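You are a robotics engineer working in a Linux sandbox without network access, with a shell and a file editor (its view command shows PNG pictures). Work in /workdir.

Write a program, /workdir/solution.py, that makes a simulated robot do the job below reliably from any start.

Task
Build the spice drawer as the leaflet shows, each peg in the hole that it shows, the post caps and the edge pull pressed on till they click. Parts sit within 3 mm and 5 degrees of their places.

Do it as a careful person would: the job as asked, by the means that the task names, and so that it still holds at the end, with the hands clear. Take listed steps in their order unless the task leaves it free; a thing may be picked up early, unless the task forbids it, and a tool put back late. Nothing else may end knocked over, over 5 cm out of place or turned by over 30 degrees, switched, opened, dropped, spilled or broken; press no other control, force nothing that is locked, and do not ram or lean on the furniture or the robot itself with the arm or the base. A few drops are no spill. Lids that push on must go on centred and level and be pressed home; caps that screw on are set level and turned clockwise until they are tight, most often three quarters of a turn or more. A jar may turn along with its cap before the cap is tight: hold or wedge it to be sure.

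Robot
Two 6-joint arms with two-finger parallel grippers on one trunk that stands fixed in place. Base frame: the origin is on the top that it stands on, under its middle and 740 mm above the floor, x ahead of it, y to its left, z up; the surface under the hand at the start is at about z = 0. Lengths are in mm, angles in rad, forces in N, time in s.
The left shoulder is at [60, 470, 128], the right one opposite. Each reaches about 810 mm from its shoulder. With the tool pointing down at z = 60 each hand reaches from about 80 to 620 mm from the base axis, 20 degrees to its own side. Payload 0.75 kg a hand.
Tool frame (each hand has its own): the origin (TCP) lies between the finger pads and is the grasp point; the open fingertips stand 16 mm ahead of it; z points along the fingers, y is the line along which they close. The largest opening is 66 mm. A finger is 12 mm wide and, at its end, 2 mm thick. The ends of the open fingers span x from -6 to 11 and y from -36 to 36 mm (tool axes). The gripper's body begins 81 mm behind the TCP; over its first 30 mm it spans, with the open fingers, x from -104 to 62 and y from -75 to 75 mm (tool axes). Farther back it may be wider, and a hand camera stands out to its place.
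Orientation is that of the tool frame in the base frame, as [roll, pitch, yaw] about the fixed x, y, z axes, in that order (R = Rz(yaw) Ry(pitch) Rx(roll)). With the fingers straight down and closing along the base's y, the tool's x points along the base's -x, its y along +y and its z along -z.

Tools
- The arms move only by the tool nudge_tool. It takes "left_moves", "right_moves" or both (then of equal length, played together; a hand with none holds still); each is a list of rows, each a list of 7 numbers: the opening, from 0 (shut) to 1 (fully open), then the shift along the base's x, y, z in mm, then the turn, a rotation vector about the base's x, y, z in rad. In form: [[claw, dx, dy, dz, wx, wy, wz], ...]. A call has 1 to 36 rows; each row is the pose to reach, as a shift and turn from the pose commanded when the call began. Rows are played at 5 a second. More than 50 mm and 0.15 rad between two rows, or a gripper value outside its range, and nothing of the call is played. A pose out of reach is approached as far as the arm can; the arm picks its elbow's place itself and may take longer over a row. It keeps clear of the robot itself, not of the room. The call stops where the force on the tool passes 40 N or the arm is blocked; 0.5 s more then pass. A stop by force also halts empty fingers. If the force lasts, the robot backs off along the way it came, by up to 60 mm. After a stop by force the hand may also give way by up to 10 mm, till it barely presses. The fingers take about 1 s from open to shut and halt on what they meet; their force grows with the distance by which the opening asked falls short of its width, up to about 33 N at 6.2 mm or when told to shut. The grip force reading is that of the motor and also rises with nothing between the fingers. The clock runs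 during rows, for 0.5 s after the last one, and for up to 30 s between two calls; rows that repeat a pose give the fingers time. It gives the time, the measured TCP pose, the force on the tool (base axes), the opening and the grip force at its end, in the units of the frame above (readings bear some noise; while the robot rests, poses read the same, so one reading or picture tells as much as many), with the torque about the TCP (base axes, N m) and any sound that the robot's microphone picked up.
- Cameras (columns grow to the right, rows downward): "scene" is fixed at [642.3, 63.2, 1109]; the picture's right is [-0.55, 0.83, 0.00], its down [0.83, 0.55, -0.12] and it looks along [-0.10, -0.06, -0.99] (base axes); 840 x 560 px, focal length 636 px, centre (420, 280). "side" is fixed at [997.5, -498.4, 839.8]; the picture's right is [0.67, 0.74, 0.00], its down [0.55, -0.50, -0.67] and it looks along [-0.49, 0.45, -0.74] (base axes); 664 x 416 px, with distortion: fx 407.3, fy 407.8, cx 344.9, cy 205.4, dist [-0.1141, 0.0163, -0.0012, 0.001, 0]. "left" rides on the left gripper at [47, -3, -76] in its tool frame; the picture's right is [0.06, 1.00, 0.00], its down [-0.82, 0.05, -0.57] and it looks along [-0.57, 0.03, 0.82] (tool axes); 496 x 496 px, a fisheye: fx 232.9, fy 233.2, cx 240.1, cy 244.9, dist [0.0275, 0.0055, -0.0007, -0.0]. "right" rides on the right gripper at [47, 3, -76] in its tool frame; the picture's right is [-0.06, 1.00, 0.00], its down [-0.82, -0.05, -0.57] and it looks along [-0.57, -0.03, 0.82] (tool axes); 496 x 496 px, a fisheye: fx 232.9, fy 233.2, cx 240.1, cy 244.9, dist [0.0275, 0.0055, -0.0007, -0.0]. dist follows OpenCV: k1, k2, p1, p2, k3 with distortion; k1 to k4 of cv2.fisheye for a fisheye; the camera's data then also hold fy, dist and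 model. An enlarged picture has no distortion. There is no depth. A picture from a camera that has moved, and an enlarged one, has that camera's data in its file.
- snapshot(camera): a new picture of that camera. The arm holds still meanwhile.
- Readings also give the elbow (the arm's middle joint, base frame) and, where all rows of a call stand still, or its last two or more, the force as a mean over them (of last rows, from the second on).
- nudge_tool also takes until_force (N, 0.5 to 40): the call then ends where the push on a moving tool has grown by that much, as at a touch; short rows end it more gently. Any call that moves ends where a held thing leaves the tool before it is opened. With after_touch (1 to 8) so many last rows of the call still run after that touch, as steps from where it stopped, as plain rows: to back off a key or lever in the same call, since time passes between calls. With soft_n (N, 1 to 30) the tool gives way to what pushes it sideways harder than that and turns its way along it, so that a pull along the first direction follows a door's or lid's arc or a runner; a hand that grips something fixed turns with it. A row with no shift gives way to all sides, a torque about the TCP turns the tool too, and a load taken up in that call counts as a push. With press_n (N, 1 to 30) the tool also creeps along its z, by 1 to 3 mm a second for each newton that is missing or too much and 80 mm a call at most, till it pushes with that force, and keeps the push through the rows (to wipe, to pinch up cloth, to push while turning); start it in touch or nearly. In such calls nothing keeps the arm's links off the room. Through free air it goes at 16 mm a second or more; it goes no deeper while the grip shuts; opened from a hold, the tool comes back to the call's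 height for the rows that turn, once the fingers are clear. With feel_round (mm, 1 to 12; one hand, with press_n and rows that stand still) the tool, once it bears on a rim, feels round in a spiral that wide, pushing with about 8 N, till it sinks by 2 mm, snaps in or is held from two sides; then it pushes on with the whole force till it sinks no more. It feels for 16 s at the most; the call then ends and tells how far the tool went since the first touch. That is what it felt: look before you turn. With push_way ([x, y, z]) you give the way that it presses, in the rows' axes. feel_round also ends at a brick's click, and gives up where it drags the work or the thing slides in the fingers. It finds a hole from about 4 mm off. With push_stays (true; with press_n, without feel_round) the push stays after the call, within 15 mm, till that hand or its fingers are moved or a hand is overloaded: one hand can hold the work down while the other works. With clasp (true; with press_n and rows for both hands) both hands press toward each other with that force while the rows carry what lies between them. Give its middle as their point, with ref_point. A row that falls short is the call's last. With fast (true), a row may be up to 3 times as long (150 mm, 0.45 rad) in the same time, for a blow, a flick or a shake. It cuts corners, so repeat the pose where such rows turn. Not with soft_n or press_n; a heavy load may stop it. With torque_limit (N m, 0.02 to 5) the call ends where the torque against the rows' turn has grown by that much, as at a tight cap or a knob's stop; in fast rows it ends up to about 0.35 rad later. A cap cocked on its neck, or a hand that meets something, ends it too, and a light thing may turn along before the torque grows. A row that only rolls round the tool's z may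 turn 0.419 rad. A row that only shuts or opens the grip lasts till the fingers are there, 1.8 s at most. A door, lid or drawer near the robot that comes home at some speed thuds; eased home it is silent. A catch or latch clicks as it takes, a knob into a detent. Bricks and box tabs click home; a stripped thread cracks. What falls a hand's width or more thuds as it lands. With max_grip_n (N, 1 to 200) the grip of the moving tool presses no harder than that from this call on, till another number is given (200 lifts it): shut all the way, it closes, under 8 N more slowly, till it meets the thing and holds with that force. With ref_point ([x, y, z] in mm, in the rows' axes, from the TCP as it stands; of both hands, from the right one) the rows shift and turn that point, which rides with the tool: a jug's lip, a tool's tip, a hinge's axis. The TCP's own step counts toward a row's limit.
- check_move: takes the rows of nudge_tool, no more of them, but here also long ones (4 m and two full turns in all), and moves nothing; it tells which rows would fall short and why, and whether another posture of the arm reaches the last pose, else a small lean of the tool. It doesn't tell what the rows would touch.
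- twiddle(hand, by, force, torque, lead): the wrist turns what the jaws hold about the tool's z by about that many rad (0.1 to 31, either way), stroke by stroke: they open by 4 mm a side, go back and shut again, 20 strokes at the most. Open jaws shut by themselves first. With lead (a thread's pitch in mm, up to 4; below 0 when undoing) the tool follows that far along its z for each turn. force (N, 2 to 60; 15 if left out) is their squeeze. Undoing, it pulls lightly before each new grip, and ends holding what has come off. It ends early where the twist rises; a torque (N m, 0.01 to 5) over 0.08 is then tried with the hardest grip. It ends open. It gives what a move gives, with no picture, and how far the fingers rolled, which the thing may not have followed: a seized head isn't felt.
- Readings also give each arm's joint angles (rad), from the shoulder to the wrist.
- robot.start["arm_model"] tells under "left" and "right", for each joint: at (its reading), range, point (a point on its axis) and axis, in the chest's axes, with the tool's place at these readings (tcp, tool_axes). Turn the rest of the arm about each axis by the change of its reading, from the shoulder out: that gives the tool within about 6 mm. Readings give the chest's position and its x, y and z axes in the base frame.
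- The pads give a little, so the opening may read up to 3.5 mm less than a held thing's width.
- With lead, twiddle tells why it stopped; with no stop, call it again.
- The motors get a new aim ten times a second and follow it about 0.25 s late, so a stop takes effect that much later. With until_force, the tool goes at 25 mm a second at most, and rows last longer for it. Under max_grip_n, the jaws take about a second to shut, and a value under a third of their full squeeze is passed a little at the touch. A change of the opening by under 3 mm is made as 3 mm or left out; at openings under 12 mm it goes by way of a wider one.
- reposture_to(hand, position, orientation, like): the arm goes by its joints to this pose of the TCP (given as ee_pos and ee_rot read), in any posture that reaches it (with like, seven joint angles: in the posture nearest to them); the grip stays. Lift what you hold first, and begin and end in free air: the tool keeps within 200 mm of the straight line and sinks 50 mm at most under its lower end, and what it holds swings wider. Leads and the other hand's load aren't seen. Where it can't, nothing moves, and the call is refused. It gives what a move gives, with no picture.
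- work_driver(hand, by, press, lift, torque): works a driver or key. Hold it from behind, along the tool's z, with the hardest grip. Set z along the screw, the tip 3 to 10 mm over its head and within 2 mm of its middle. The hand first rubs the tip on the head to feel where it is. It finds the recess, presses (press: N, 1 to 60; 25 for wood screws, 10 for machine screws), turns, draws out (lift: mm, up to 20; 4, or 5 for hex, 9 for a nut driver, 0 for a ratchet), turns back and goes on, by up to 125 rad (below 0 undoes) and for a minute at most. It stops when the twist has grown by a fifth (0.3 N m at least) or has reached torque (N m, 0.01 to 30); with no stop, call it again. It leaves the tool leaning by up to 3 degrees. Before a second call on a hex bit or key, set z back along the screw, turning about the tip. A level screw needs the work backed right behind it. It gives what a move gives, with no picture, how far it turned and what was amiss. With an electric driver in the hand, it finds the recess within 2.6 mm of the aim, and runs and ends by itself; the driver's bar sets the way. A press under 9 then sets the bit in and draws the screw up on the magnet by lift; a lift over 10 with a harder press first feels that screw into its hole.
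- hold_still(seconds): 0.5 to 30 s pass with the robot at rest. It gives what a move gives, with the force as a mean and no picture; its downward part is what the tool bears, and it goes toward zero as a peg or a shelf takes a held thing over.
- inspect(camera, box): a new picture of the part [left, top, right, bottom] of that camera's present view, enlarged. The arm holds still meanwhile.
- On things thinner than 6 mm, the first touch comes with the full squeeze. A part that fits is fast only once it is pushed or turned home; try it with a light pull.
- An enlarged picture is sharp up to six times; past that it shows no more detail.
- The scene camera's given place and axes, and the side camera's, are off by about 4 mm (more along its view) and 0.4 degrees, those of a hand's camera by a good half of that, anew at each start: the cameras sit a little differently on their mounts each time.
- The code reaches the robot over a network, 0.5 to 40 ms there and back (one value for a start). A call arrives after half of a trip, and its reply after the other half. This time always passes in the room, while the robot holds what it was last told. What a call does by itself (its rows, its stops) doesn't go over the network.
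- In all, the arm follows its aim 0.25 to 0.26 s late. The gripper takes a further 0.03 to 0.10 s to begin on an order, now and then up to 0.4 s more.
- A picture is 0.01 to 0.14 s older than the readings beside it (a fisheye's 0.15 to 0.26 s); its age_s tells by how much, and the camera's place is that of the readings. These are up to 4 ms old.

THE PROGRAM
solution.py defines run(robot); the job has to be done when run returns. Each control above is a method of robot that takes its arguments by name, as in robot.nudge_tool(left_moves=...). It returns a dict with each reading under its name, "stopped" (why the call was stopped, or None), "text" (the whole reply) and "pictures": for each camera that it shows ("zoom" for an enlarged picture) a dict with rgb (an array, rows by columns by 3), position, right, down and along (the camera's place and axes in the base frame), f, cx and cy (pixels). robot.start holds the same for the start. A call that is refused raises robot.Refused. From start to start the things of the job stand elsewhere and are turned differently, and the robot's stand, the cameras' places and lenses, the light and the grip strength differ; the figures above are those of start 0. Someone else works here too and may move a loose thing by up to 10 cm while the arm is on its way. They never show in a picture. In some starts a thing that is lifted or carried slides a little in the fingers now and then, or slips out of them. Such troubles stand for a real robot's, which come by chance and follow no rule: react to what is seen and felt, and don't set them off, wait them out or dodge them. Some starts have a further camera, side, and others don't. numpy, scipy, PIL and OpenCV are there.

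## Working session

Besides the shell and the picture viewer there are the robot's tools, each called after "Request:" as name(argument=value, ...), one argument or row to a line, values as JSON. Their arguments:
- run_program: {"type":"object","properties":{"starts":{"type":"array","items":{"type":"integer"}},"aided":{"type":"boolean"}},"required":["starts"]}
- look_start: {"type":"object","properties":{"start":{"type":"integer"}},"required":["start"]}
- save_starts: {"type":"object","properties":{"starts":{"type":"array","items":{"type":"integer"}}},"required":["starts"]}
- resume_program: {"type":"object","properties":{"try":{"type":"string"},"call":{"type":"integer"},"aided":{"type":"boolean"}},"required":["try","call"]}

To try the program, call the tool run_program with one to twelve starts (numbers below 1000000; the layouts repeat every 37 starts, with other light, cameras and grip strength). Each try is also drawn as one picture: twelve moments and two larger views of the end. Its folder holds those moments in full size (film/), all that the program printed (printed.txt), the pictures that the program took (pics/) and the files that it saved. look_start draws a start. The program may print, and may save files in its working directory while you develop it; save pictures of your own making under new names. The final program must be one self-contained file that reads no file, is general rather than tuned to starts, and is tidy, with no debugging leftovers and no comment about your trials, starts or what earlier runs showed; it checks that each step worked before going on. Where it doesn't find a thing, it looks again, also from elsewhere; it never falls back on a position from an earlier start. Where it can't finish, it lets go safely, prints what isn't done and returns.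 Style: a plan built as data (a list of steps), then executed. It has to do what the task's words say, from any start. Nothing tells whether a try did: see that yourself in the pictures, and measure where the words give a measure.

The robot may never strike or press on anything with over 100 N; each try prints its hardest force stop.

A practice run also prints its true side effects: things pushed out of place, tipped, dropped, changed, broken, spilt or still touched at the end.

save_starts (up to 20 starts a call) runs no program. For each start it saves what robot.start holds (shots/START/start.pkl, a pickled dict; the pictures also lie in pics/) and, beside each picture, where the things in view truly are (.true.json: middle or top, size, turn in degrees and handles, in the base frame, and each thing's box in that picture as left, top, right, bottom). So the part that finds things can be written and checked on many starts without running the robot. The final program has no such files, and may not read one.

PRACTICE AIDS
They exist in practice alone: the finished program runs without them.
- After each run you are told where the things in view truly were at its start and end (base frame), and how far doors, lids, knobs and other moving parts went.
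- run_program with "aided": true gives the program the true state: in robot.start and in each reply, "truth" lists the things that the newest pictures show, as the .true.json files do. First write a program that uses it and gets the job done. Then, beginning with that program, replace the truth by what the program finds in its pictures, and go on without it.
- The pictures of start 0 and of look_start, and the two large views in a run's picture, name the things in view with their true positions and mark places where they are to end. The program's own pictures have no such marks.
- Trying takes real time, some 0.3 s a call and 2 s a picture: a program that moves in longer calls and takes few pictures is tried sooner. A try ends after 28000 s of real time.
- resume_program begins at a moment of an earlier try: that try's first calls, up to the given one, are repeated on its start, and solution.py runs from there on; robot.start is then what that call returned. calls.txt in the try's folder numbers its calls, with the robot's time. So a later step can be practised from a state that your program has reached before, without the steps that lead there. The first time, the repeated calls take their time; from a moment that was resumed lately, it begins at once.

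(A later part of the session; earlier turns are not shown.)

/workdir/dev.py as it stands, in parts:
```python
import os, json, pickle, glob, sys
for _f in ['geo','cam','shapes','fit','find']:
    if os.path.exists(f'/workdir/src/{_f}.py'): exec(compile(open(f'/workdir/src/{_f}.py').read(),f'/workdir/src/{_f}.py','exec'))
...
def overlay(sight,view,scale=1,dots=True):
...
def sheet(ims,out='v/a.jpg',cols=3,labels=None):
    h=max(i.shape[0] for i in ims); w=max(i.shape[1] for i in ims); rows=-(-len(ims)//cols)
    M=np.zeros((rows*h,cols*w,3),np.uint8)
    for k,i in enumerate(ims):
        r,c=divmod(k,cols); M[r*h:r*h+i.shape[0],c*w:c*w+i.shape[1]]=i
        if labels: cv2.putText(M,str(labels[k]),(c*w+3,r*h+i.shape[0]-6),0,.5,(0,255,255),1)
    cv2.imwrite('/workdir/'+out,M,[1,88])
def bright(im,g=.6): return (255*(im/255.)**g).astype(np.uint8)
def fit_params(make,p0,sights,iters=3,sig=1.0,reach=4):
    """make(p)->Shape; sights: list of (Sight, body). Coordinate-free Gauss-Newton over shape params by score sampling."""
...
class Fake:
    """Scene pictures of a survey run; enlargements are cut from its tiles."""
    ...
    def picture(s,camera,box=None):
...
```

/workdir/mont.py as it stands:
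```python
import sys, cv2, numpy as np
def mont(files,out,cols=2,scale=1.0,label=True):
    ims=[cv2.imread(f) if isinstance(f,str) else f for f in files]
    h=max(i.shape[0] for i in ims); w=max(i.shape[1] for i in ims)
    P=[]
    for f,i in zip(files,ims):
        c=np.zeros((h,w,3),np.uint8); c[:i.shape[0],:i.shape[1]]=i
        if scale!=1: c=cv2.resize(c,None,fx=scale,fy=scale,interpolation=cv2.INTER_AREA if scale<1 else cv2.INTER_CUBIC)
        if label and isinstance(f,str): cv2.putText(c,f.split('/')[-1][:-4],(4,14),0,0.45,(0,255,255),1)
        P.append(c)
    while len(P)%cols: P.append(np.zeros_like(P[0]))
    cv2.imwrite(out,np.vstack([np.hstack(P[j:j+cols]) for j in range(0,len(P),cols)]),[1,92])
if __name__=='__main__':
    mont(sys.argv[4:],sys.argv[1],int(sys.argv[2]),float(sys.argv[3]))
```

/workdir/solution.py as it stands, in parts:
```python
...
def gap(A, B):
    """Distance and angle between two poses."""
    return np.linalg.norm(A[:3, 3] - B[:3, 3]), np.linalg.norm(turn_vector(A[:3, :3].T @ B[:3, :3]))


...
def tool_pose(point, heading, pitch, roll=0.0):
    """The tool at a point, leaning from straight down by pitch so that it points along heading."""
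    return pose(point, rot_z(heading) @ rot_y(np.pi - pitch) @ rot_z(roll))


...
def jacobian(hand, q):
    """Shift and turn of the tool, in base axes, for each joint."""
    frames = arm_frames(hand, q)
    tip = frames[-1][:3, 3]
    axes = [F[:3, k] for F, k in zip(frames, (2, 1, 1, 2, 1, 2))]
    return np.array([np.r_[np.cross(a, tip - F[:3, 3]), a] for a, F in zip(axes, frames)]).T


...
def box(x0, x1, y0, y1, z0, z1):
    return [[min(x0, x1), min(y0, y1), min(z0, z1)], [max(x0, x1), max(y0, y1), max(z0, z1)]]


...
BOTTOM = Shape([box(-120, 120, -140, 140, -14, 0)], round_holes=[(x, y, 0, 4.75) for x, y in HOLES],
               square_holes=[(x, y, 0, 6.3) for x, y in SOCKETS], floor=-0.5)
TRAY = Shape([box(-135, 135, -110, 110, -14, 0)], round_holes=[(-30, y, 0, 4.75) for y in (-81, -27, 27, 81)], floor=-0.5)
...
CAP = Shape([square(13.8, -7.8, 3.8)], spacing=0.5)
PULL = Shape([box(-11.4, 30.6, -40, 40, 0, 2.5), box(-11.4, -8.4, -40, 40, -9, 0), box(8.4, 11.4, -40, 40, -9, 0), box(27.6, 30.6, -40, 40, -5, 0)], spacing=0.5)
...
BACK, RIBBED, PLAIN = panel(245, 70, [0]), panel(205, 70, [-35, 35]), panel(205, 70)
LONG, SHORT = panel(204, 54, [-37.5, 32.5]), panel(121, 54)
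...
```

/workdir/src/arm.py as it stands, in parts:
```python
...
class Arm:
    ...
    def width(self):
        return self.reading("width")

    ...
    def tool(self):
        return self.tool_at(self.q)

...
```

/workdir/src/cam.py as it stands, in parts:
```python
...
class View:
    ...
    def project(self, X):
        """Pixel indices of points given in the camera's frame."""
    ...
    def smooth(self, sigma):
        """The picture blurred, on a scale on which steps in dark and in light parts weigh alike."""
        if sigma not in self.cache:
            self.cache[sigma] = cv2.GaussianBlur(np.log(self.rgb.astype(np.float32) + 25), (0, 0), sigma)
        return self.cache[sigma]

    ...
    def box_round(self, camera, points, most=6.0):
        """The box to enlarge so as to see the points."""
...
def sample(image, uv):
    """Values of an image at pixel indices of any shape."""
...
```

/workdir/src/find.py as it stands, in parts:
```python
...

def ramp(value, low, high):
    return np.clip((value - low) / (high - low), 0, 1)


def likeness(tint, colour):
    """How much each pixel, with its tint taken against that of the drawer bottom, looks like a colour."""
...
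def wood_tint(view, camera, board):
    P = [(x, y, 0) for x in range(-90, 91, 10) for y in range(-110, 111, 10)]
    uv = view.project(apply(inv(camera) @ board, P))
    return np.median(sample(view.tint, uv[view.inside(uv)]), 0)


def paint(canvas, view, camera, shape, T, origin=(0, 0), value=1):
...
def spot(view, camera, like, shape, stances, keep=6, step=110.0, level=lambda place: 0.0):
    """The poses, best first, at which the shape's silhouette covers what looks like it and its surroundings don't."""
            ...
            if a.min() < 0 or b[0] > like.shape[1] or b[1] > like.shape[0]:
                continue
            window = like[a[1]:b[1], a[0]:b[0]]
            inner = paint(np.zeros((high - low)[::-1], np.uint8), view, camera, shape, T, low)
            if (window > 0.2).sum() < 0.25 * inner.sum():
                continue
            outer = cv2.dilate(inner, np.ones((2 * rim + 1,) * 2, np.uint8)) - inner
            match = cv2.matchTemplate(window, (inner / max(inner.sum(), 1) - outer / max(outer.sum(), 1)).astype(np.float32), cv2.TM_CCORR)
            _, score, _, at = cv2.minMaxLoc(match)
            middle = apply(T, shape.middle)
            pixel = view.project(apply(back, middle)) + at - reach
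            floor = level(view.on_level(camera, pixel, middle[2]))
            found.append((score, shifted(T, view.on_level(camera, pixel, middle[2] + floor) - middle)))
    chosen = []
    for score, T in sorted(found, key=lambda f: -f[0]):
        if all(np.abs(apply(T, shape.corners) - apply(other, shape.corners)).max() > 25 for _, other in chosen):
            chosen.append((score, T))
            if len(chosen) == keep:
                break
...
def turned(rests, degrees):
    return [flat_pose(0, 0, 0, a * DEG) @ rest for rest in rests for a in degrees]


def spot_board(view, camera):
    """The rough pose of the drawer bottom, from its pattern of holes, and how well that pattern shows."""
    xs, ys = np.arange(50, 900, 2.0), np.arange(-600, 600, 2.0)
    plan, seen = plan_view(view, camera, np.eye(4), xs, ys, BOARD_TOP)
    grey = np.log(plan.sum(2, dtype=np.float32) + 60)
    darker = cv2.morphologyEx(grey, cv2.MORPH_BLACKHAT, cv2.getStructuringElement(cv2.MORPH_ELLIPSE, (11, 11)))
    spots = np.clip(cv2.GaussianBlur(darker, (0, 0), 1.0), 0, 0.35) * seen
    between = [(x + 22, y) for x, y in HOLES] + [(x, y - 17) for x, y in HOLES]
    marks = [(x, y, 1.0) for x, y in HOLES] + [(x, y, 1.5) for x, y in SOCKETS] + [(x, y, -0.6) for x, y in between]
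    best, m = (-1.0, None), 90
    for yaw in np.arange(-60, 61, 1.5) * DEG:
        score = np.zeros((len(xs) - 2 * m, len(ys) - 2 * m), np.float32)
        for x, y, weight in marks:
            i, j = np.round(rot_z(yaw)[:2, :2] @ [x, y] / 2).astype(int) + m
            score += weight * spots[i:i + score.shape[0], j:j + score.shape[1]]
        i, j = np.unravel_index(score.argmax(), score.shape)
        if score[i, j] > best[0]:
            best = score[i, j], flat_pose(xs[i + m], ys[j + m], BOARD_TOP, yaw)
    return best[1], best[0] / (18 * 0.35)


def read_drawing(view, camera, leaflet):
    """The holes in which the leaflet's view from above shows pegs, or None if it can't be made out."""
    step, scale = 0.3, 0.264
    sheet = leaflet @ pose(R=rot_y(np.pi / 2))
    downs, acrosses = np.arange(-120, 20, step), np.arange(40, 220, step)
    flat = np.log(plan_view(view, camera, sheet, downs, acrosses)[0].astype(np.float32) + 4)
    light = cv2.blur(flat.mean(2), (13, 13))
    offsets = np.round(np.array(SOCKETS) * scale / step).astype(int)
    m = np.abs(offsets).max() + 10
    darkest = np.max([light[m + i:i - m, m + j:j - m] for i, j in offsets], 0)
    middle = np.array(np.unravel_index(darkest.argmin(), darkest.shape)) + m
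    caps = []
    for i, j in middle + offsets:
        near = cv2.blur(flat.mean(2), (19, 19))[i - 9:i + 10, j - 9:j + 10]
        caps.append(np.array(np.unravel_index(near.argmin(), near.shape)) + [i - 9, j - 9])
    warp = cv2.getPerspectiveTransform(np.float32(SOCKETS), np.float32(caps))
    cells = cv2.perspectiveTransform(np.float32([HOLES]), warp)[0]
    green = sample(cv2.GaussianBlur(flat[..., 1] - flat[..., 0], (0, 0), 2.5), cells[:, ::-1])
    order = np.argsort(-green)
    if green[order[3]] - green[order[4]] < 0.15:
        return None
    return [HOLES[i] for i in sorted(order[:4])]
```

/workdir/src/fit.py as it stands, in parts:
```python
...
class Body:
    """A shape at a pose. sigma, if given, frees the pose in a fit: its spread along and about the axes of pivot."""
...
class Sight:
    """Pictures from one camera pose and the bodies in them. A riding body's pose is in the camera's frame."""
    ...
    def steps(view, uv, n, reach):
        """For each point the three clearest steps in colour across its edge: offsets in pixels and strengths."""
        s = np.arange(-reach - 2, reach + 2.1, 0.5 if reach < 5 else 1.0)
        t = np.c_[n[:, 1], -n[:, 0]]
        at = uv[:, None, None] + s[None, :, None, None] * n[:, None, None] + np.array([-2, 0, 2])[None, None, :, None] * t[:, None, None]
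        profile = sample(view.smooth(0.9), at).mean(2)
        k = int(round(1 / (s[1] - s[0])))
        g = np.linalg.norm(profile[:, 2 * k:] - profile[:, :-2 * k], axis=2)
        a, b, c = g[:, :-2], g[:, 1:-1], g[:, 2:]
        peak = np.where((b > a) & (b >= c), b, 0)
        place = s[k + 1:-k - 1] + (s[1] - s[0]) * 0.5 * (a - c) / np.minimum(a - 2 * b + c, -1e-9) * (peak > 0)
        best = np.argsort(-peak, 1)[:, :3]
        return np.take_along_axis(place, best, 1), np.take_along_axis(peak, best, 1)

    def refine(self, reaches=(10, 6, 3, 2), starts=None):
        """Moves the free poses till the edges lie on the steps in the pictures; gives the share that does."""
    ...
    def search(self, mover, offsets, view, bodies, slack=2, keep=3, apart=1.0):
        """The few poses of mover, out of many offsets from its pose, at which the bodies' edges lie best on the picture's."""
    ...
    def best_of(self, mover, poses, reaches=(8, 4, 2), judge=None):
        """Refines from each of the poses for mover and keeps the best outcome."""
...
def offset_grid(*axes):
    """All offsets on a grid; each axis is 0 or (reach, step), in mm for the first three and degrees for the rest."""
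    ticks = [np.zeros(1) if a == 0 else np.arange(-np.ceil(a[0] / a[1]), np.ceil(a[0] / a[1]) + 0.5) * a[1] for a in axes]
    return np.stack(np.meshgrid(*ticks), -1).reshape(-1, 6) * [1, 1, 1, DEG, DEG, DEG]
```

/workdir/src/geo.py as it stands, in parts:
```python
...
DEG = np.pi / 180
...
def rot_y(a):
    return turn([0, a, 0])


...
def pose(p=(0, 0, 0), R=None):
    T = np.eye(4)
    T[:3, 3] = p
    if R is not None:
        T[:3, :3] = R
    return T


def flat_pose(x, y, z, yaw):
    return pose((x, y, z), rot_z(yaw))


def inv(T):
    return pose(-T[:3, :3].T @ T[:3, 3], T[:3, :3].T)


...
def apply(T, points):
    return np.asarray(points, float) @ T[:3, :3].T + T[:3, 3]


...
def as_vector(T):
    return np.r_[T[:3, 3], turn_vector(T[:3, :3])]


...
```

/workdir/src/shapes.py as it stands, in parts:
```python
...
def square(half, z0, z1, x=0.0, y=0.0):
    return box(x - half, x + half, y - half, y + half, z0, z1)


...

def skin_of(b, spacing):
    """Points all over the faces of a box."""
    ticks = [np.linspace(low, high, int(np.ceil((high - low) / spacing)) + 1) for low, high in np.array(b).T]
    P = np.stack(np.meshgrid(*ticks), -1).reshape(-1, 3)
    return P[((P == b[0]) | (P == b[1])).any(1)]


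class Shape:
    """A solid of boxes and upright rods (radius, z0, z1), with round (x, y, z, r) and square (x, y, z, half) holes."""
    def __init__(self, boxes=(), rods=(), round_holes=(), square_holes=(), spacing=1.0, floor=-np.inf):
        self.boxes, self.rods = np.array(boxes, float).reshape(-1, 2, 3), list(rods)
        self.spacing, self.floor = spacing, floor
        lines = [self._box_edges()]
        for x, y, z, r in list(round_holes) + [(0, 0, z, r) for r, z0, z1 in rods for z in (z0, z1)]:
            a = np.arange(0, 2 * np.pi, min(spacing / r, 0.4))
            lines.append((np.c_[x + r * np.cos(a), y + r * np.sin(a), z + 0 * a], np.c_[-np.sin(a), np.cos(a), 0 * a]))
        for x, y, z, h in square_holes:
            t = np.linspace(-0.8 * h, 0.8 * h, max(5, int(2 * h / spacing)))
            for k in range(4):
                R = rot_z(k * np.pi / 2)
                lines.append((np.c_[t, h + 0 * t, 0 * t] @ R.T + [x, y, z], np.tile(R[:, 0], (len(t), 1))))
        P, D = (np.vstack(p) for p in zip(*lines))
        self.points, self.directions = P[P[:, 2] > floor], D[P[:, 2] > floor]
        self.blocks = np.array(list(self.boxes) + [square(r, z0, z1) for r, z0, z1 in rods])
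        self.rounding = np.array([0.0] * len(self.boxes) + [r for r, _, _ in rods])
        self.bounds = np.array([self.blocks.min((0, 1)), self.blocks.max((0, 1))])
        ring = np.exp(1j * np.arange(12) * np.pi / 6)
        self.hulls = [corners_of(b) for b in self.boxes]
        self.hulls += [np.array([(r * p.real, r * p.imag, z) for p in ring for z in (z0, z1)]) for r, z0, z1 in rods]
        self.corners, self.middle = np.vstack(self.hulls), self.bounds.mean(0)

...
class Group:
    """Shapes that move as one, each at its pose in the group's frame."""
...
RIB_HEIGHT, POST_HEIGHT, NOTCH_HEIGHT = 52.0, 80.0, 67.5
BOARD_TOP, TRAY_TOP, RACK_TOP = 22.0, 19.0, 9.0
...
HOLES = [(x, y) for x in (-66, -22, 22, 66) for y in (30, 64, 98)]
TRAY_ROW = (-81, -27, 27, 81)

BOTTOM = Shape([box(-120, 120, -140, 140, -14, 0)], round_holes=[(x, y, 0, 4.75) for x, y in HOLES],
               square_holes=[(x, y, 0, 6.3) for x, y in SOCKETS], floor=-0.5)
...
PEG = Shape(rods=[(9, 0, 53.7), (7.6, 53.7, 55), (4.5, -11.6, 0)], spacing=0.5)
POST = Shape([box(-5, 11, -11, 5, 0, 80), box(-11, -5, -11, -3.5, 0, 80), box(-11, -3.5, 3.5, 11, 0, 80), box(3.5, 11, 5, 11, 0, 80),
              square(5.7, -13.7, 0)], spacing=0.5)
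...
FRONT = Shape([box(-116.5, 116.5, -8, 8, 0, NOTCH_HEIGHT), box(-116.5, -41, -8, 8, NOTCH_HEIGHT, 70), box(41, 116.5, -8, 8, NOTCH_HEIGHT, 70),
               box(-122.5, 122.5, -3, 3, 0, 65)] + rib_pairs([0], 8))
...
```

View /workdir/v/a.jpg

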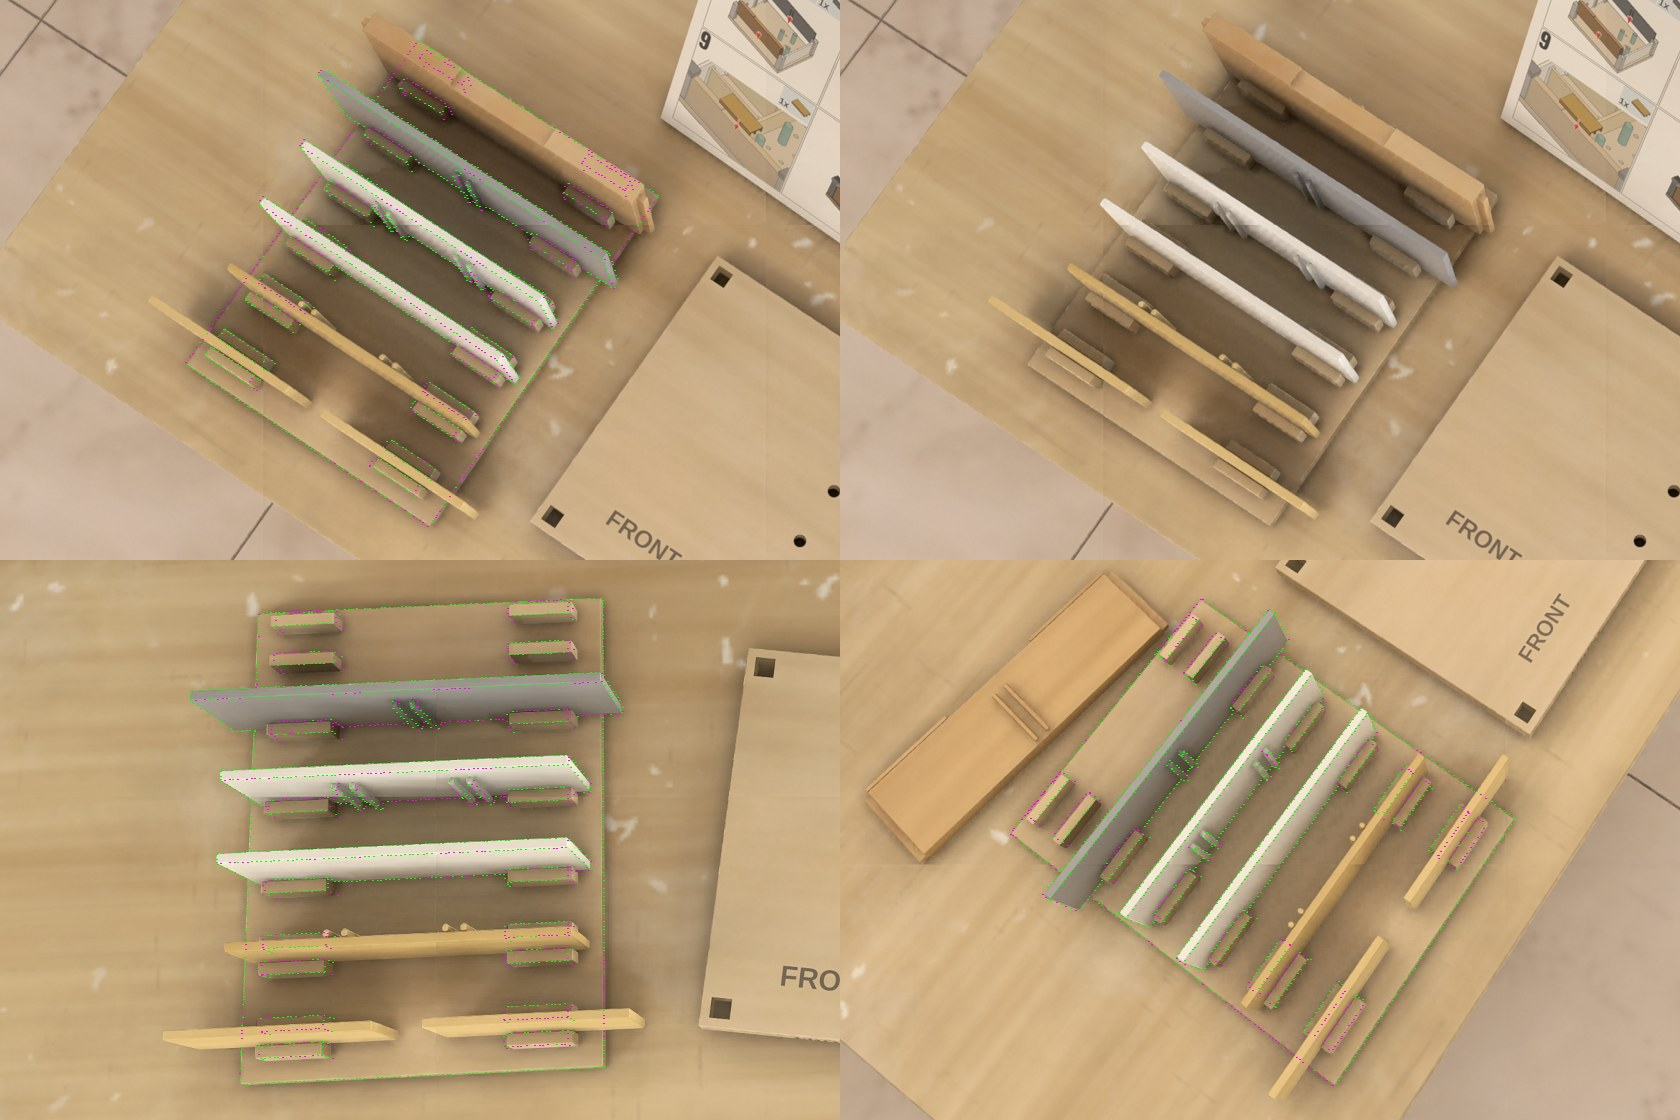

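```bash
cd /workdir && cat > /tmp/a.py <<'E'
from dev import *
ims=[]; sights=[]; pulls=[]
def rack(y,h,g,t,z,g2): return Shape([box(-175, 125, -110, 110, -9, 0)] + [box(x + s * d, x + s * (d + t), yy - h, yy + h, 0, z) for yy in (-y, y) for s in (-1, 1)
                                                    for x, d in [(-150, g2)] + [(x, g) for x in (-100, -50, 0, 50, 100)]], floor=-0.5)
WALLS=Group([(q,flat_pose(x,0,0,-np.pi/2)) for q,x in ((BACK,-100),(RIBBED,-50),(PLAIN,0))])
CAPS=Group([(CAP,pose((40,y,7.8))) for y in TRAY_ROW])
for s in (0,20,3,1,23,8):
    F=Fake(s); v=F.picture('scene'); B,_=spot_board(v,v.T); C=v.T
    b=Body(BOTTOM,B,[20,20,.01,.01,.01,5]); Sight([v],Body(None,v.T),[b]).refine((5,3)); B=b.T
    t=v.tint-wood_tint(v,C,B)
    L=spot(v,C,likeness(t,'grey'),LEAFLET,turned([pose(R=rot_y(-29.5*DEG))],range(-15,16,3)),2)
    free=1-cv2.dilate(paint(np.zeros(t.shape[:2],np.uint8),v,C,LEAFLET,L[0][1]),np.ones((5,5)))
    R=spot(v,C,likeness(t,'grey')*free,WALLS,turned([pose((0,0,9))],range(-20,21,2)),2)[0][1]
    z=F.picture('scene',v.box_round(C,apply(R,RACK.corners)))
    w=Body(WALLS,R,[5,5,.1,.1,.1,2]); S=Sight([z],Body(None,C),[w]); S.refine((12,8,4,2)); w.sigma=None; w.used=False
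    r=Body(RACK,w.T,[3,3,3,.1,.1,1]); S.bodies+=[r]+[Body(q,w.T@flat_pose(x,y,0,np.pi/2),used=False) for q,x,y in ((LONG,50,0),(SHORT,100,75),(SHORT,100,-75))]; sights.append((S,r))
    T=spot(v,C,likeness(t,'black')*free,CAPS,turned([pose((0,0,19))],range(-30,31,3)),2)[0][1]
    z=F.picture('scene',v.box_round(C,apply(T,TRAY.corners)))
    w=Body(Group([(CAPS,np.eye(4)),(TRAY,np.eye(4))]),T,[5,5,2,.1,.1,2]); S=Sight([z],Body(None,C),[w]); print(S.refine((12,8,4,2)))
    z=F.picture('scene',v.box_round(C,apply(w.T,[(104,-45,0),(104,45,20)])))
    p=Body(PULL,w.T@pose((95,0,12)),[5,5,.5,.1,.1,2]); S=Sight([z],Body(None,C),[p]); S.best_of(p,S.search(p,offset_grid((8,1),(5,1),0,0,0,(3,1)),z,[p]))
    print('pull',as_vector(inv(w.T)@p.T),p.score)
    uv=z.project(apply(inv(C)@p.T,PULL.middle)).astype(int)
    ims.append(bright(overlay(S,z),.7)[max(0,uv[1]-220):uv[1]+220,max(0,uv[0]-220):uv[0]+220])
fit_params(rack,[75,20,4,8,20,9],sights,2,2.0)
sheet(ims,cols=3)
E
./py /tmp/a.py
```

```text
0.8848379540231354
pull [103.73   0.73  11.94  -0.     0.    -0.  ] 0.724532215173449
0.7489603288381993
pull [103.6    1.57  11.94  -0.    -0.     0.02] 0.6833224086614529
0.782660397058113
pull [103.89   3.35  11.98  -0.     0.    -0.  ] 0.6460068618536975
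0.7579245212236551
pull [103.05   1.37  11.95  -0.    -0.    -0.  ] 0.6764613543312541
0.800356561281597
pull [102.95   1.15  11.96   0.     0.    -0.  ] 0.6960508972097027
0.7981132227309417
pull [103.46   1.24  11.89  -0.     0.    -0.  ] 0.6544951243702953
[74.8 19.4  3.6  8.2 19.6  8.8] 4.319767635497405
[74.9 19.5  3.5  8.2 19.4  8.9] 4.3620927569350405
```

View /workdir/v/a.jpg

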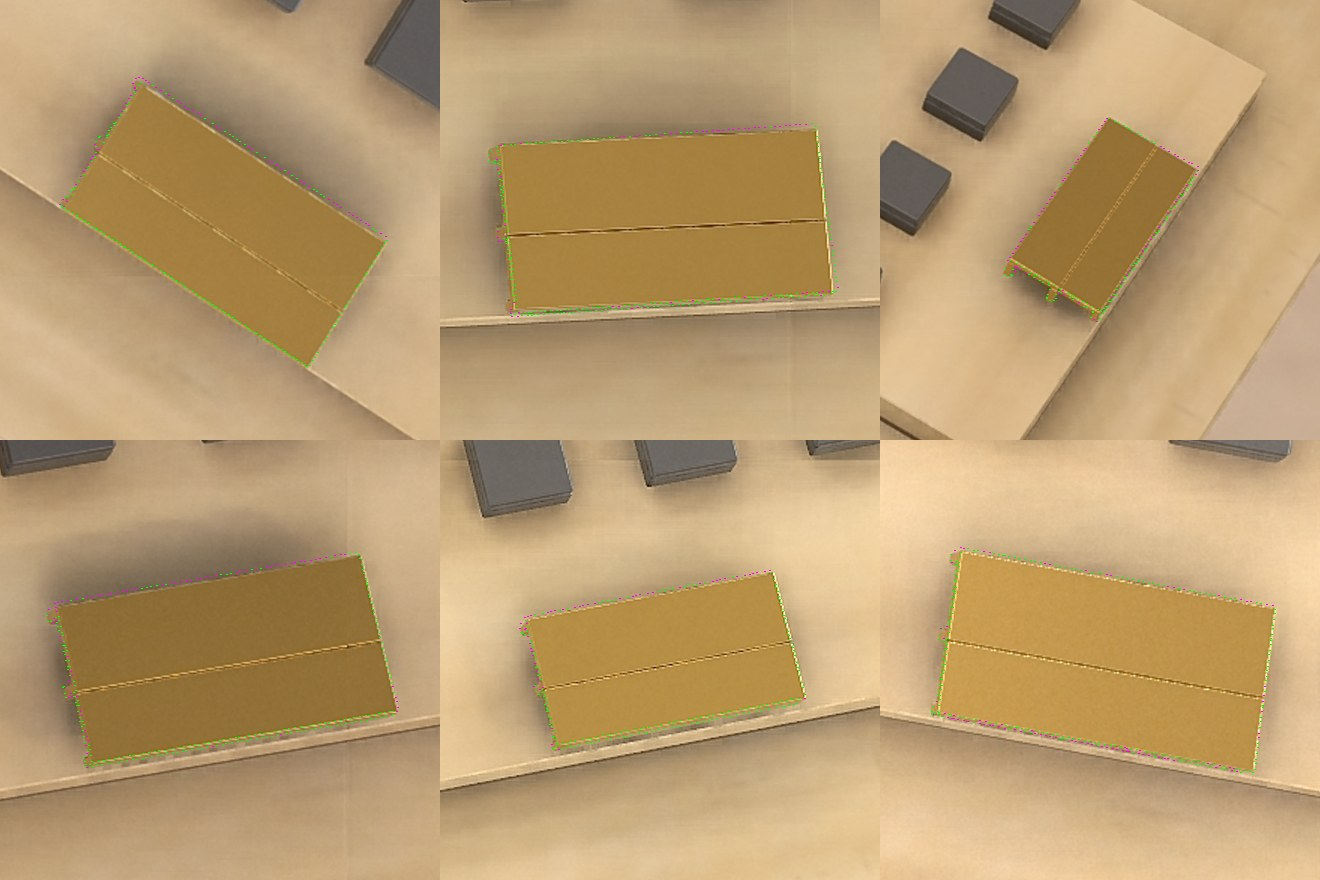

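```bash
cd /workdir && cat > src/geo.py <<'E'
import itertools
import re
from dataclasses import dataclass

import cv2
import numpy as np
from scipy.spatial.transform import Rotation

# ---------------------------------------------------------------- poses (4 x 4 matrices; most helpers also take stacks)

UP = np.array([0.0, 0.0, 1.0])
DEG = np.pi / 180
SAME = np.eye(4)


def norm(v):
    return np.linalg.norm(v, axis=-1)


def unit(v):
    return np.asarray(v, float) / max(norm(v), 1e-9)


def ramp(value, low, high):
    return np.clip((value - low) / (high - low), 0, 1)


def turn(vector):
    return cv2.Rodrigues(np.asarray(vector, float))[0]


def turn_vector(R):
    return Rotation.from_matrix(R).as_rotvec()


def pose(p=(0, 0, 0), R=np.eye(3)):
    T = np.zeros(np.broadcast_shapes(np.shape(p)[:-1], np.shape(R)[:-2]) + (4, 4))
    T[..., :3, :3], T[..., :3, 3], T[..., 3, 3] = R, p, 1
    return T


def about(axis, angle):
    i, j = (axis + 1) % 3, (axis + 2) % 3
    T = np.tile(SAME, np.shape(angle) + (1, 1))
    T[..., i, i] = T[..., j, j] = np.cos(angle)
    T[..., j, i], T[..., i, j] = np.sin(angle), -np.sin(angle)
    return T


def rot_x(angle):
    return about(0, angle)


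def rot_y(angle):
    return about(1, angle)


def rot_z(angle):
    return about(2, angle)


def at(x, y, z=0.0, degrees=0.0):
    return pose((x, y, z)) @ rot_z(degrees * DEG)


def inv(T):
    R = np.swapaxes(T[..., :3, :3], -1, -2)
    return pose(-(R @ T[..., :3, 3:])[..., 0], R)


def squared_up(T):
    u, _, vt = np.linalg.svd(T[:3, :3])
    return pose(T[:3, 3], u @ vt)


def apply(T, points):
    return np.asarray(points, float) @ T[:3, :3].T + T[:3, 3]


def shifted(T, d):
    return pose(T[..., :3, 3] + d, T[..., :3, :3])


def turned_about(T, point, vector):
    return pose(point) @ pose(R=turn(vector)) @ pose(-np.asarray(point)) @ T


def small_pose(d):
    return pose(d[:3], turn(d[3:]))


def as_vector(T):
    return np.r_[T[:3, 3], turn_vector(T[:3, :3])]


def yaw_of(T):
    return np.arctan2(T[1, 0], T[0, 0])


def gap(A, B):
    """Distance and angle between two poses."""
    return norm(A[:3, 3] - B[:3, 3]), norm(turn_vector(A[:3, :3].T @ B[:3, :3]))


def blend(A, B, s):
    w = turn_vector(B[:3, :3] @ A[:3, :3].T)
    return pose(A[:3, 3] + s * (B[:3, 3] - A[:3, 3]), turn(s * w) @ A[:3, :3])


def tool_pose(point, heading, pitch):
    """The tool at a point, leaning from straight down by pitch so that it points along heading."""
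    return pose(point) @ rot_z(heading) @ rot_y(np.pi - np.asarray(pitch))


# ---------------------------------------------------------------- arm kinematics

SIDE = {"left": 1, "right": -1}
SHOULDER = {hand: np.array([60.0, 470.0 * side, 128.0]) for hand, side in SIDE.items()}
UPPER_ARM, FOREARM, HAND_LENGTH, ELBOW_SET = np.hypot(300, 59.55), 300.0, 199.7, np.arctan2(59.55, 300)
JOINT_LOW = np.array([-3.0, -1.75, 0.25, -3.0, 0.05, -3.0])
JOINT_HIGH = np.array([3.0, 1.2, 3.05, 3.0, 2.15, 3.0])


def arm_frames(hand, q):
    """The frames of the six joints; the last is that of the tool."""
    waist = pose(SHOULDER[hand]) @ rot_z(q[..., 0])
    upper = waist @ rot_y(q[..., 1] + ELBOW_SET)
    elbow = upper @ at(0, 0, UPPER_ARM) @ rot_y(q[..., 2] - ELBOW_SET)
    fore = elbow @ at(0, 0, FOREARM) @ rot_z(q[..., 3])
    wrist = fore @ rot_y(q[..., 4])
    return waist, upper, elbow, fore, wrist, wrist @ at(0, 0, HAND_LENGTH) @ rot_z(q[..., 5])


def forward(hand, q):
    return arm_frames(hand, q)[-1]


def joints(hand, T):
    """Joint angles for a tool pose, with the wrist bent downward; a pose too far away gives the straight arm."""
    d = T[..., :3, 3] - HAND_LENGTH * T[..., :3, 2] - SHOULDER[hand]
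    waist = np.arctan2(d[..., 1], d[..., 0])
    bend = np.arccos(np.clip((norm(d) ** 2 - UPPER_ARM ** 2 - FOREARM ** 2) / (2 * UPPER_ARM * FOREARM), -1, 1))
    upper = np.arctan2(norm(d[..., :2]), d[..., 2]) - np.arctan2(FOREARM * np.sin(bend), UPPER_ARM + FOREARM * np.cos(bend))
    W = rot_y(-upper - bend) @ rot_z(-waist) @ T
    return np.stack([waist, upper - ELBOW_SET, bend + ELBOW_SET, np.arctan2(W[..., 1, 2], W[..., 0, 2]),
                     np.arccos(np.clip(W[..., 2, 2], -1, 1)), np.arctan2(W[..., 2, 1], -W[..., 2, 0])], -1)


def awkwardness(q):
    """Grows as a posture nears the straight arm, the straight wrist or a joint's stop; infinite where it is of no use."""
    room = np.stack([q[..., 2] - 0.6, 2.95 - q[..., 2], 1.15 - q[..., 1], q[..., 1] + 1.5, q[..., 4] - 0.3, 2.07 - q[..., 4],
                     (2.4 - np.abs(q[..., 3])) / 3, 2.9 - np.abs(q[..., 5]), 1.9 - np.abs(q[..., 0])], -1)
    cost = (ramp(room, np.array([0.5, 0.3, 0.2, 0.3, 0.5, 0.2, 0.5, 0.3, 0.3]), 0) ** 2 * [4, 2, 1, 1, 2, 1, 2, 1, 1]).sum(-1)
    return np.where(room.min(-1) > 0, cost, np.inf)


def jacobian(hand, q):
    """Shift and turn of the tool, in base axes, for each joint."""
    frames = arm_frames(hand, q)
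    tip = frames[-1][:3, 3]
    axes = [F[:3, k] for F, k in zip(frames, (2, 1, 1, 2, 1, 2))]
    return np.array([np.r_[np.cross(a, tip - F[:3, 3]), a] for a, F in zip(axes, frames)]).T
E
python3 - <<'E'
import re
s=open('/workdir/src/shapes.py').read()
s=s.replace('''def skin_of(b, spacing):
    """Points all over the faces of a box."""
    ticks = [np.linspace(low, high, int(np.ceil((high - low) / spacing)) + 1) for low, high in np.array(b).T]
    P = np.stack(np.meshgrid(*ticks), -1).reshape(-1, 3)
    return P[((P == b[0]) | (P == b[1])).any(1)]
''','''class Blocks:
    """Boxes in space, for clearance: their poses (in a stack of n, or stacks of such) and half sizes."""

    def __init__(self, T, half):
        self.T, self.half = T, half

    @classmethod
    def of(cls, boxes, margin=0.0):
        boxes = np.array(boxes, float).reshape(-1, 2, 3)
        return cls(pose(boxes.mean(1)), (boxes[:, 1] - boxes[:, 0]) / 2 + margin)

    @classmethod
    def joined(cls, parts):
        return cls(np.concatenate([p.T for p in parts], -3), np.concatenate([p.half for p in parts]))

    def at(self, T, margin=0.0):
        return Blocks(T[..., None, :, :] @ self.T, self.half + margin)

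    def clearance(self, fixed, most=10.0):
        """For each stack, the least distance to the fixed blocks (a lower bound, counted up to most)."""
        stacks = self.T.reshape((-1, len(self.half), 4, 4))
        least, back, radius = np.full(len(stacks), most), inv(fixed.T), norm(self.half)
        for first in range(0, len(stacks), 200):
            T = stacks[first:first + 200]
            centres = (T[..., :, 3].reshape(-1, 4) @ back[:, :3].reshape(-1, 4).T).reshape(len(T), len(radius), -1, 3)
            k, i, j = np.nonzero(norm(np.maximum(np.abs(centres) - fixed.half, 0)) < radius[:, None] + most)
            R, t, a, b = back[j, :3, :3] @ T[k, i, :3, :3], centres[k, i, j], fixed.half[j], self.half[i]
            A, one, two = np.abs(R), [1, 2, 0], [2, 0, 1]
            faces = np.maximum((np.abs(t) - a - (A * b[:, None]).sum(2)).max(1),
                               (np.abs((R * t[..., None]).sum(1)) - b - (A * a[..., None]).sum(1)).max(1))
            edges = (np.abs(t[:, two, None] * R[:, one] - t[:, one, None] * R[:, two]) - a[:, one, None] * A[:, two]
                     - a[:, two, None] * A[:, one] - b[:, None, one] * A[..., two] - b[:, None, two] * A[..., one] - 1e-3)
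            np.minimum.at(least, first + k, np.maximum(faces, (edges / np.sqrt(1 + 1e-9 - R ** 2)).max((1, 2))))
        return least.reshape(self.T.shape[:-3])
''')
s=s.replace("R = rot_z(k * np.pi / 2)\n","R = rot_z(k * np.pi / 2)[:3, :3]\n")
s=s.replace('''        self.blocks = np.array(list(self.boxes) + [square(r, z0, z1) for r, z0, z1 in rods])
        self.rounding = np.array([0.0] * len(self.boxes) + [r for r, _, _ in rods])
        self.bounds = np.array([self.blocks.min((0, 1)), self.blocks.max((0, 1))])
''','''        solids = np.array(list(self.boxes) + [square(r, z0, z1) for r, z0, z1 in rods])
        self.blocks, self.bounds = Blocks.of(solids), np.array([solids.min((0, 1)), solids.max((0, 1))])
''')
s=re.sub(r'RACK = Shape\(.*?floor=-0.5\)','''RACK = Shape([box(-175, 125, -110, 110, -9, 0)] + [box(x + s * half, x + s * (half + 8), y - 19.6, y + 19.6, 0, 19.6)
                                                    for x, half in RACK_SLOTS for y in (-75, 75) for s in (-1, 1)], floor=-0.5)''',s,1,re.S)
s=s.replace("TRAY_ROW = (-81, -27, 27, 81)\n","TRAY_ROW = (-81, -27, 27, 81)\nRACK_SLOTS = [(-150, 8.7)] + [(x, 3.6) for x in (-100, -50, 0, 50, 100)]\n")
open('/workdir/src/shapes.py','w').write(s)
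s=open('/workdir/src/find.py').read()
s=s.replace('''def ramp(value, low, high):
    return np.clip((value - low) / (high - low), 0, 1)


''','').replace("flat_pose(0, 0, 0, a * DEG)","rot_z(a * DEG)").replace("flat_pose(xs[i + m], ys[j + m], BOARD_TOP, yaw)","at(xs[i + m], ys[j + m], BOARD_TOP, yaw / DEG)").replace("pose(R=rot_y(np.pi / 2))","rot_y(np.pi / 2)").replace("_, score, _, at = ","_, score, _, peak = ").replace("+ at - reach","+ peak - reach").replace("np.eye(4)","SAME")
open('/workdir/src/find.py','w').write(s)
s=open('/workdir/src/fit.py').read()
s=s.replace("at = uv[:, None, None]","spots = uv[:, None, None]").replace("sample(view.smooth(0.9), at)","sample(view.smooth(0.9), spots)").replace("np.eye(4)","SAME")
open('/workdir/src/fit.py','w').write(s)
E
cat > src/kinds.py <<'E'


# ---------------------------------------------------------------- the hand and the ways to hold each kind of part

FINGER_SLICES = (0, 5, 11, 19, 32, 55, 97)
HAND_BODY = [box(-20, 33, -75, 75, -112, -81), box(36, 64, -18, 18, -100, -74), box(-104, -60, -25, 25, -145, -85),
             box(-30, 35, -40, 40, -225, -112)]
PAD = np.array([(x, 0, z) for x in (-5, -2.5, 0, 2.5, 5) for z in np.arange(-5, 16, 2.5)])
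PAD_MIDDLE = at(0, 0, 6)


def finger_boxes(opening, closing=None):
    """The two tapering fingers in the tool's frame; with closing, all the room that they sweep as they shut to that width."""
    inner = (opening if closing is None else closing) / 2
    return [box(-6 - 0.145 * far, 6 + 0.3 * far, s * inner, s * (opening / 2 + min(2.5 + 0.33 * far, 26)), 16 - far, 16 - near)
            for s in (-1, 1) for near, far in zip(FINGER_SLICES, FINGER_SLICES[1:])]


def hand_blocks(opening, closing=None, margin=4.0):
    return Blocks.joined([Blocks.of(finger_boxes(opening, closing)), Blocks.of(HAND_BODY, margin)])


def link_blocks(hand, q):
    _, upper, elbow, *_ = arm_frames(hand, q)
    return Blocks.joined([Blocks.of(square(42, 0, UPPER_ARM + 40)).at(upper), Blocks.of(square(38, 0, FOREARM)).at(elbow)])


@dataclass
class Faces:
    """Two opposite faces to grip: the middle plane (x and z of frame), its outline, and where on it the pads may lie."""
    frame: np.ndarray
    width: float
    outline: tuple
    xs: tuple
    zs: tuple
    least_cover: float = 0.55


class Kind:
    """A kind of part: its shape and colour, the turns that leave it the same, and the grips that it allows."""

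    def __init__(self, name, shape, colour, faces=(), turns=1, lever=40.0):
        self.name, self.shape, self.colour, self.faces, self.lever = name, shape, colour, faces, lever
        self.turns = rot_z(np.arange(turns) * 2 * np.pi / turns)
        self._grips = None

    @property
    def grips(self):
        """Tool poses in the part's frame, with the width of each grip and a cost for its weakness."""
        if self._grips is None:
            self._grips = [np.concatenate(column) for column in zip(*map(self._grips_on, self.faces))]
        return self._grips

    def _grips_on(self, faces):
        x, z, angle, roll = (a.ravel() for a in np.meshgrid(faces.xs, faces.zs, np.arange(-180, 180, 7.5) * DEG, (0, np.pi)))
        G = pose(np.c_[x, 0 * x, z]) @ rot_y(angle) @ rot_z(roll) @ inv(PAD_MIDDLE)
        P = G[:, None, :3, 3] + PAD @ G[:, :3, :3].transpose(0, 2, 1)
        x0, x1, z0, z1 = faces.outline
        cover = ((P[..., 0] > x0) & (P[..., 0] < x1) & (P[..., 2] > z0) & (P[..., 2] < z1)).mean(1)
        G, cover = faces.frame @ G[cover >= faces.least_cover], cover[cover >= faces.least_cover]
        hand = hand_blocks(faces.width + 20, faces.width + 1.6)
        hand.half = hand.half + [2, 0, 0]
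        free = hand.at(G).clearance(self.shape.blocks, 1.0) > 0
        off_centre = norm((G @ PAD_MIDDLE)[:, :3, 3] - self.shape.middle)
        return G[free], np.full(free.sum(), faces.width), (2 * (1 - cover) ** 2 + (off_centre / self.lever) ** 2)[free]


def panel_kind(name, shape, colour, turns=1, thickness=6.0, more=()):
    length, height = shape.boxes[0, 1, [0, 2]]
    xs = np.arange(-12 * ((length - 14) // 12), length - 13, 12)
    return Kind(name, shape, colour, [Faces(SAME, thickness, (-length, length, 0, height), xs, (height - 20, height - 13, height - 7, 12)), *more],
                turns, lever=60.0)


QUARTER = rot_z(np.pi / 2)
PEG_KIND = Kind("peg", PEG, "green", [Faces(SAME, 18, (-9, 9, 0, 55), [0], range(10, 51, 8), 0.7)], turns=24)
POST_KIND = Kind("post", POST, "grey", [Faces(F, 22, (-11, 11, 0, 80), [0], range(12, 73, 10), 0.8) for F in (SAME, QUARTER)], lever=50.0)
CAP_KIND = Kind("cap", CAP, "black", [Faces(SAME, 27.6, (-13.8, 13.8, -7.8, 3.8), np.arange(-16, 17, 2), (2, 4, 6), 0.25)], turns=4, lever=25.0)
PULL_KIND = Kind("edge pull", PULL, "brass", [Faces(at(9.6, 0) @ QUARTER, 42, (-40, 40, -5, 2.5), range(-32, 33, 8), (0, 2, 4), 0.25)])
FRONT_KIND = panel_kind("oak front panel", FRONT, "oak", thickness=16.0,
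                        more=[Faces(at(0, 10.5) @ QUARTER, 15, (-2.5, 2.5, 0, RIB_HEIGHT), (8.5, 9.5), (27, 35, 43), 0.1)])
BACK_KIND = panel_kind("back panel", BACK, "grey")
RIBBED_KIND = panel_kind("ribbed side panel", RIBBED, "grey")
PLAIN_KIND = panel_kind("plain side panel", PLAIN, "grey", turns=2)
LONG_KIND = panel_kind("long divider", LONG, "yellow")
SHORT_KIND = panel_kind("short divider", SHORT, "yellow", turns=2)
E
sed -i "s/\['geo','cam','shapes','fit','find'\]/['geo','cam','shapes','fit','find','kinds','plan']/" dev.py
cat > /tmp/a.py <<'E'
from dev import *
import time
for k in [PEG_KIND,POST_KIND,CAP_KIND,PULL_KIND,FRONT_KIND,BACK_KIND,RIBBED_KIND,PLAIN_KIND,LONG_KIND,SHORT_KIND]:
    t=time.time(); G,w,c=k.grips; print(k.name,len(G),np.unique(w,return_counts=True),c.min(),c.max(),round(time.time()-t,2))
q=np.array([.3,.2,1.2,.4,1.,-.5]); print(joints('left',forward('left',q)))
for b in (.6,.7,.8,1.1): print(b,norm(arm_frames('left',np.array([0,0,b,0,0,0]))[3][:3,3]-SHOULDER['left']))
E
./py /tmp/a.py
```

```text
peg 554 (array([18]), array([554])) 0.008556249999999998 0.6674698302469135 0.01
post 1312 (array([22]), array([1312])) 0.0005289999999999987 0.683729 0.03
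cap 3720 (array([27.6]), array([3720])) 0.21918024691358026 1.5427555555555557 0.04
edge pull 2574 (array([42]), array([2574])) 0.32660156250000005 1.7484071180555558 0.05
oak front panel 2762 (array([15., 16.]), array([  30, 2732])) 0.2051388888888889 2.8411265432098767 0.2
back panel 3208 (array([6.]), array([3208])) 0.22423611111111108 3.5582793209876553 0.11
ribbed side panel 1728 (array([6.]), array([1728])) 0.06423611111111112 2.278279320987654 0.11
plain side panel 3126 (array([6.]), array([3126])) 0.0625 2.276543209876543 0.06
long divider 1519 (array([6.]), array([1519])) 0.015347222222222224 2.1716126543209877 0.12
short divider 2256 (array([6.]), array([2256])) 0.013611111111111112 0.5698765432098766 0.03
[ 0.3  0.2  1.2  0.4  1.  -0.5]
0.6 593.5328876803262
0.7 586.7160251571544
0.8 578.432833879898
1.1 545.0104066268818<stdin>:50: DeprecationWarning: 'count' is passed as positional argument
```

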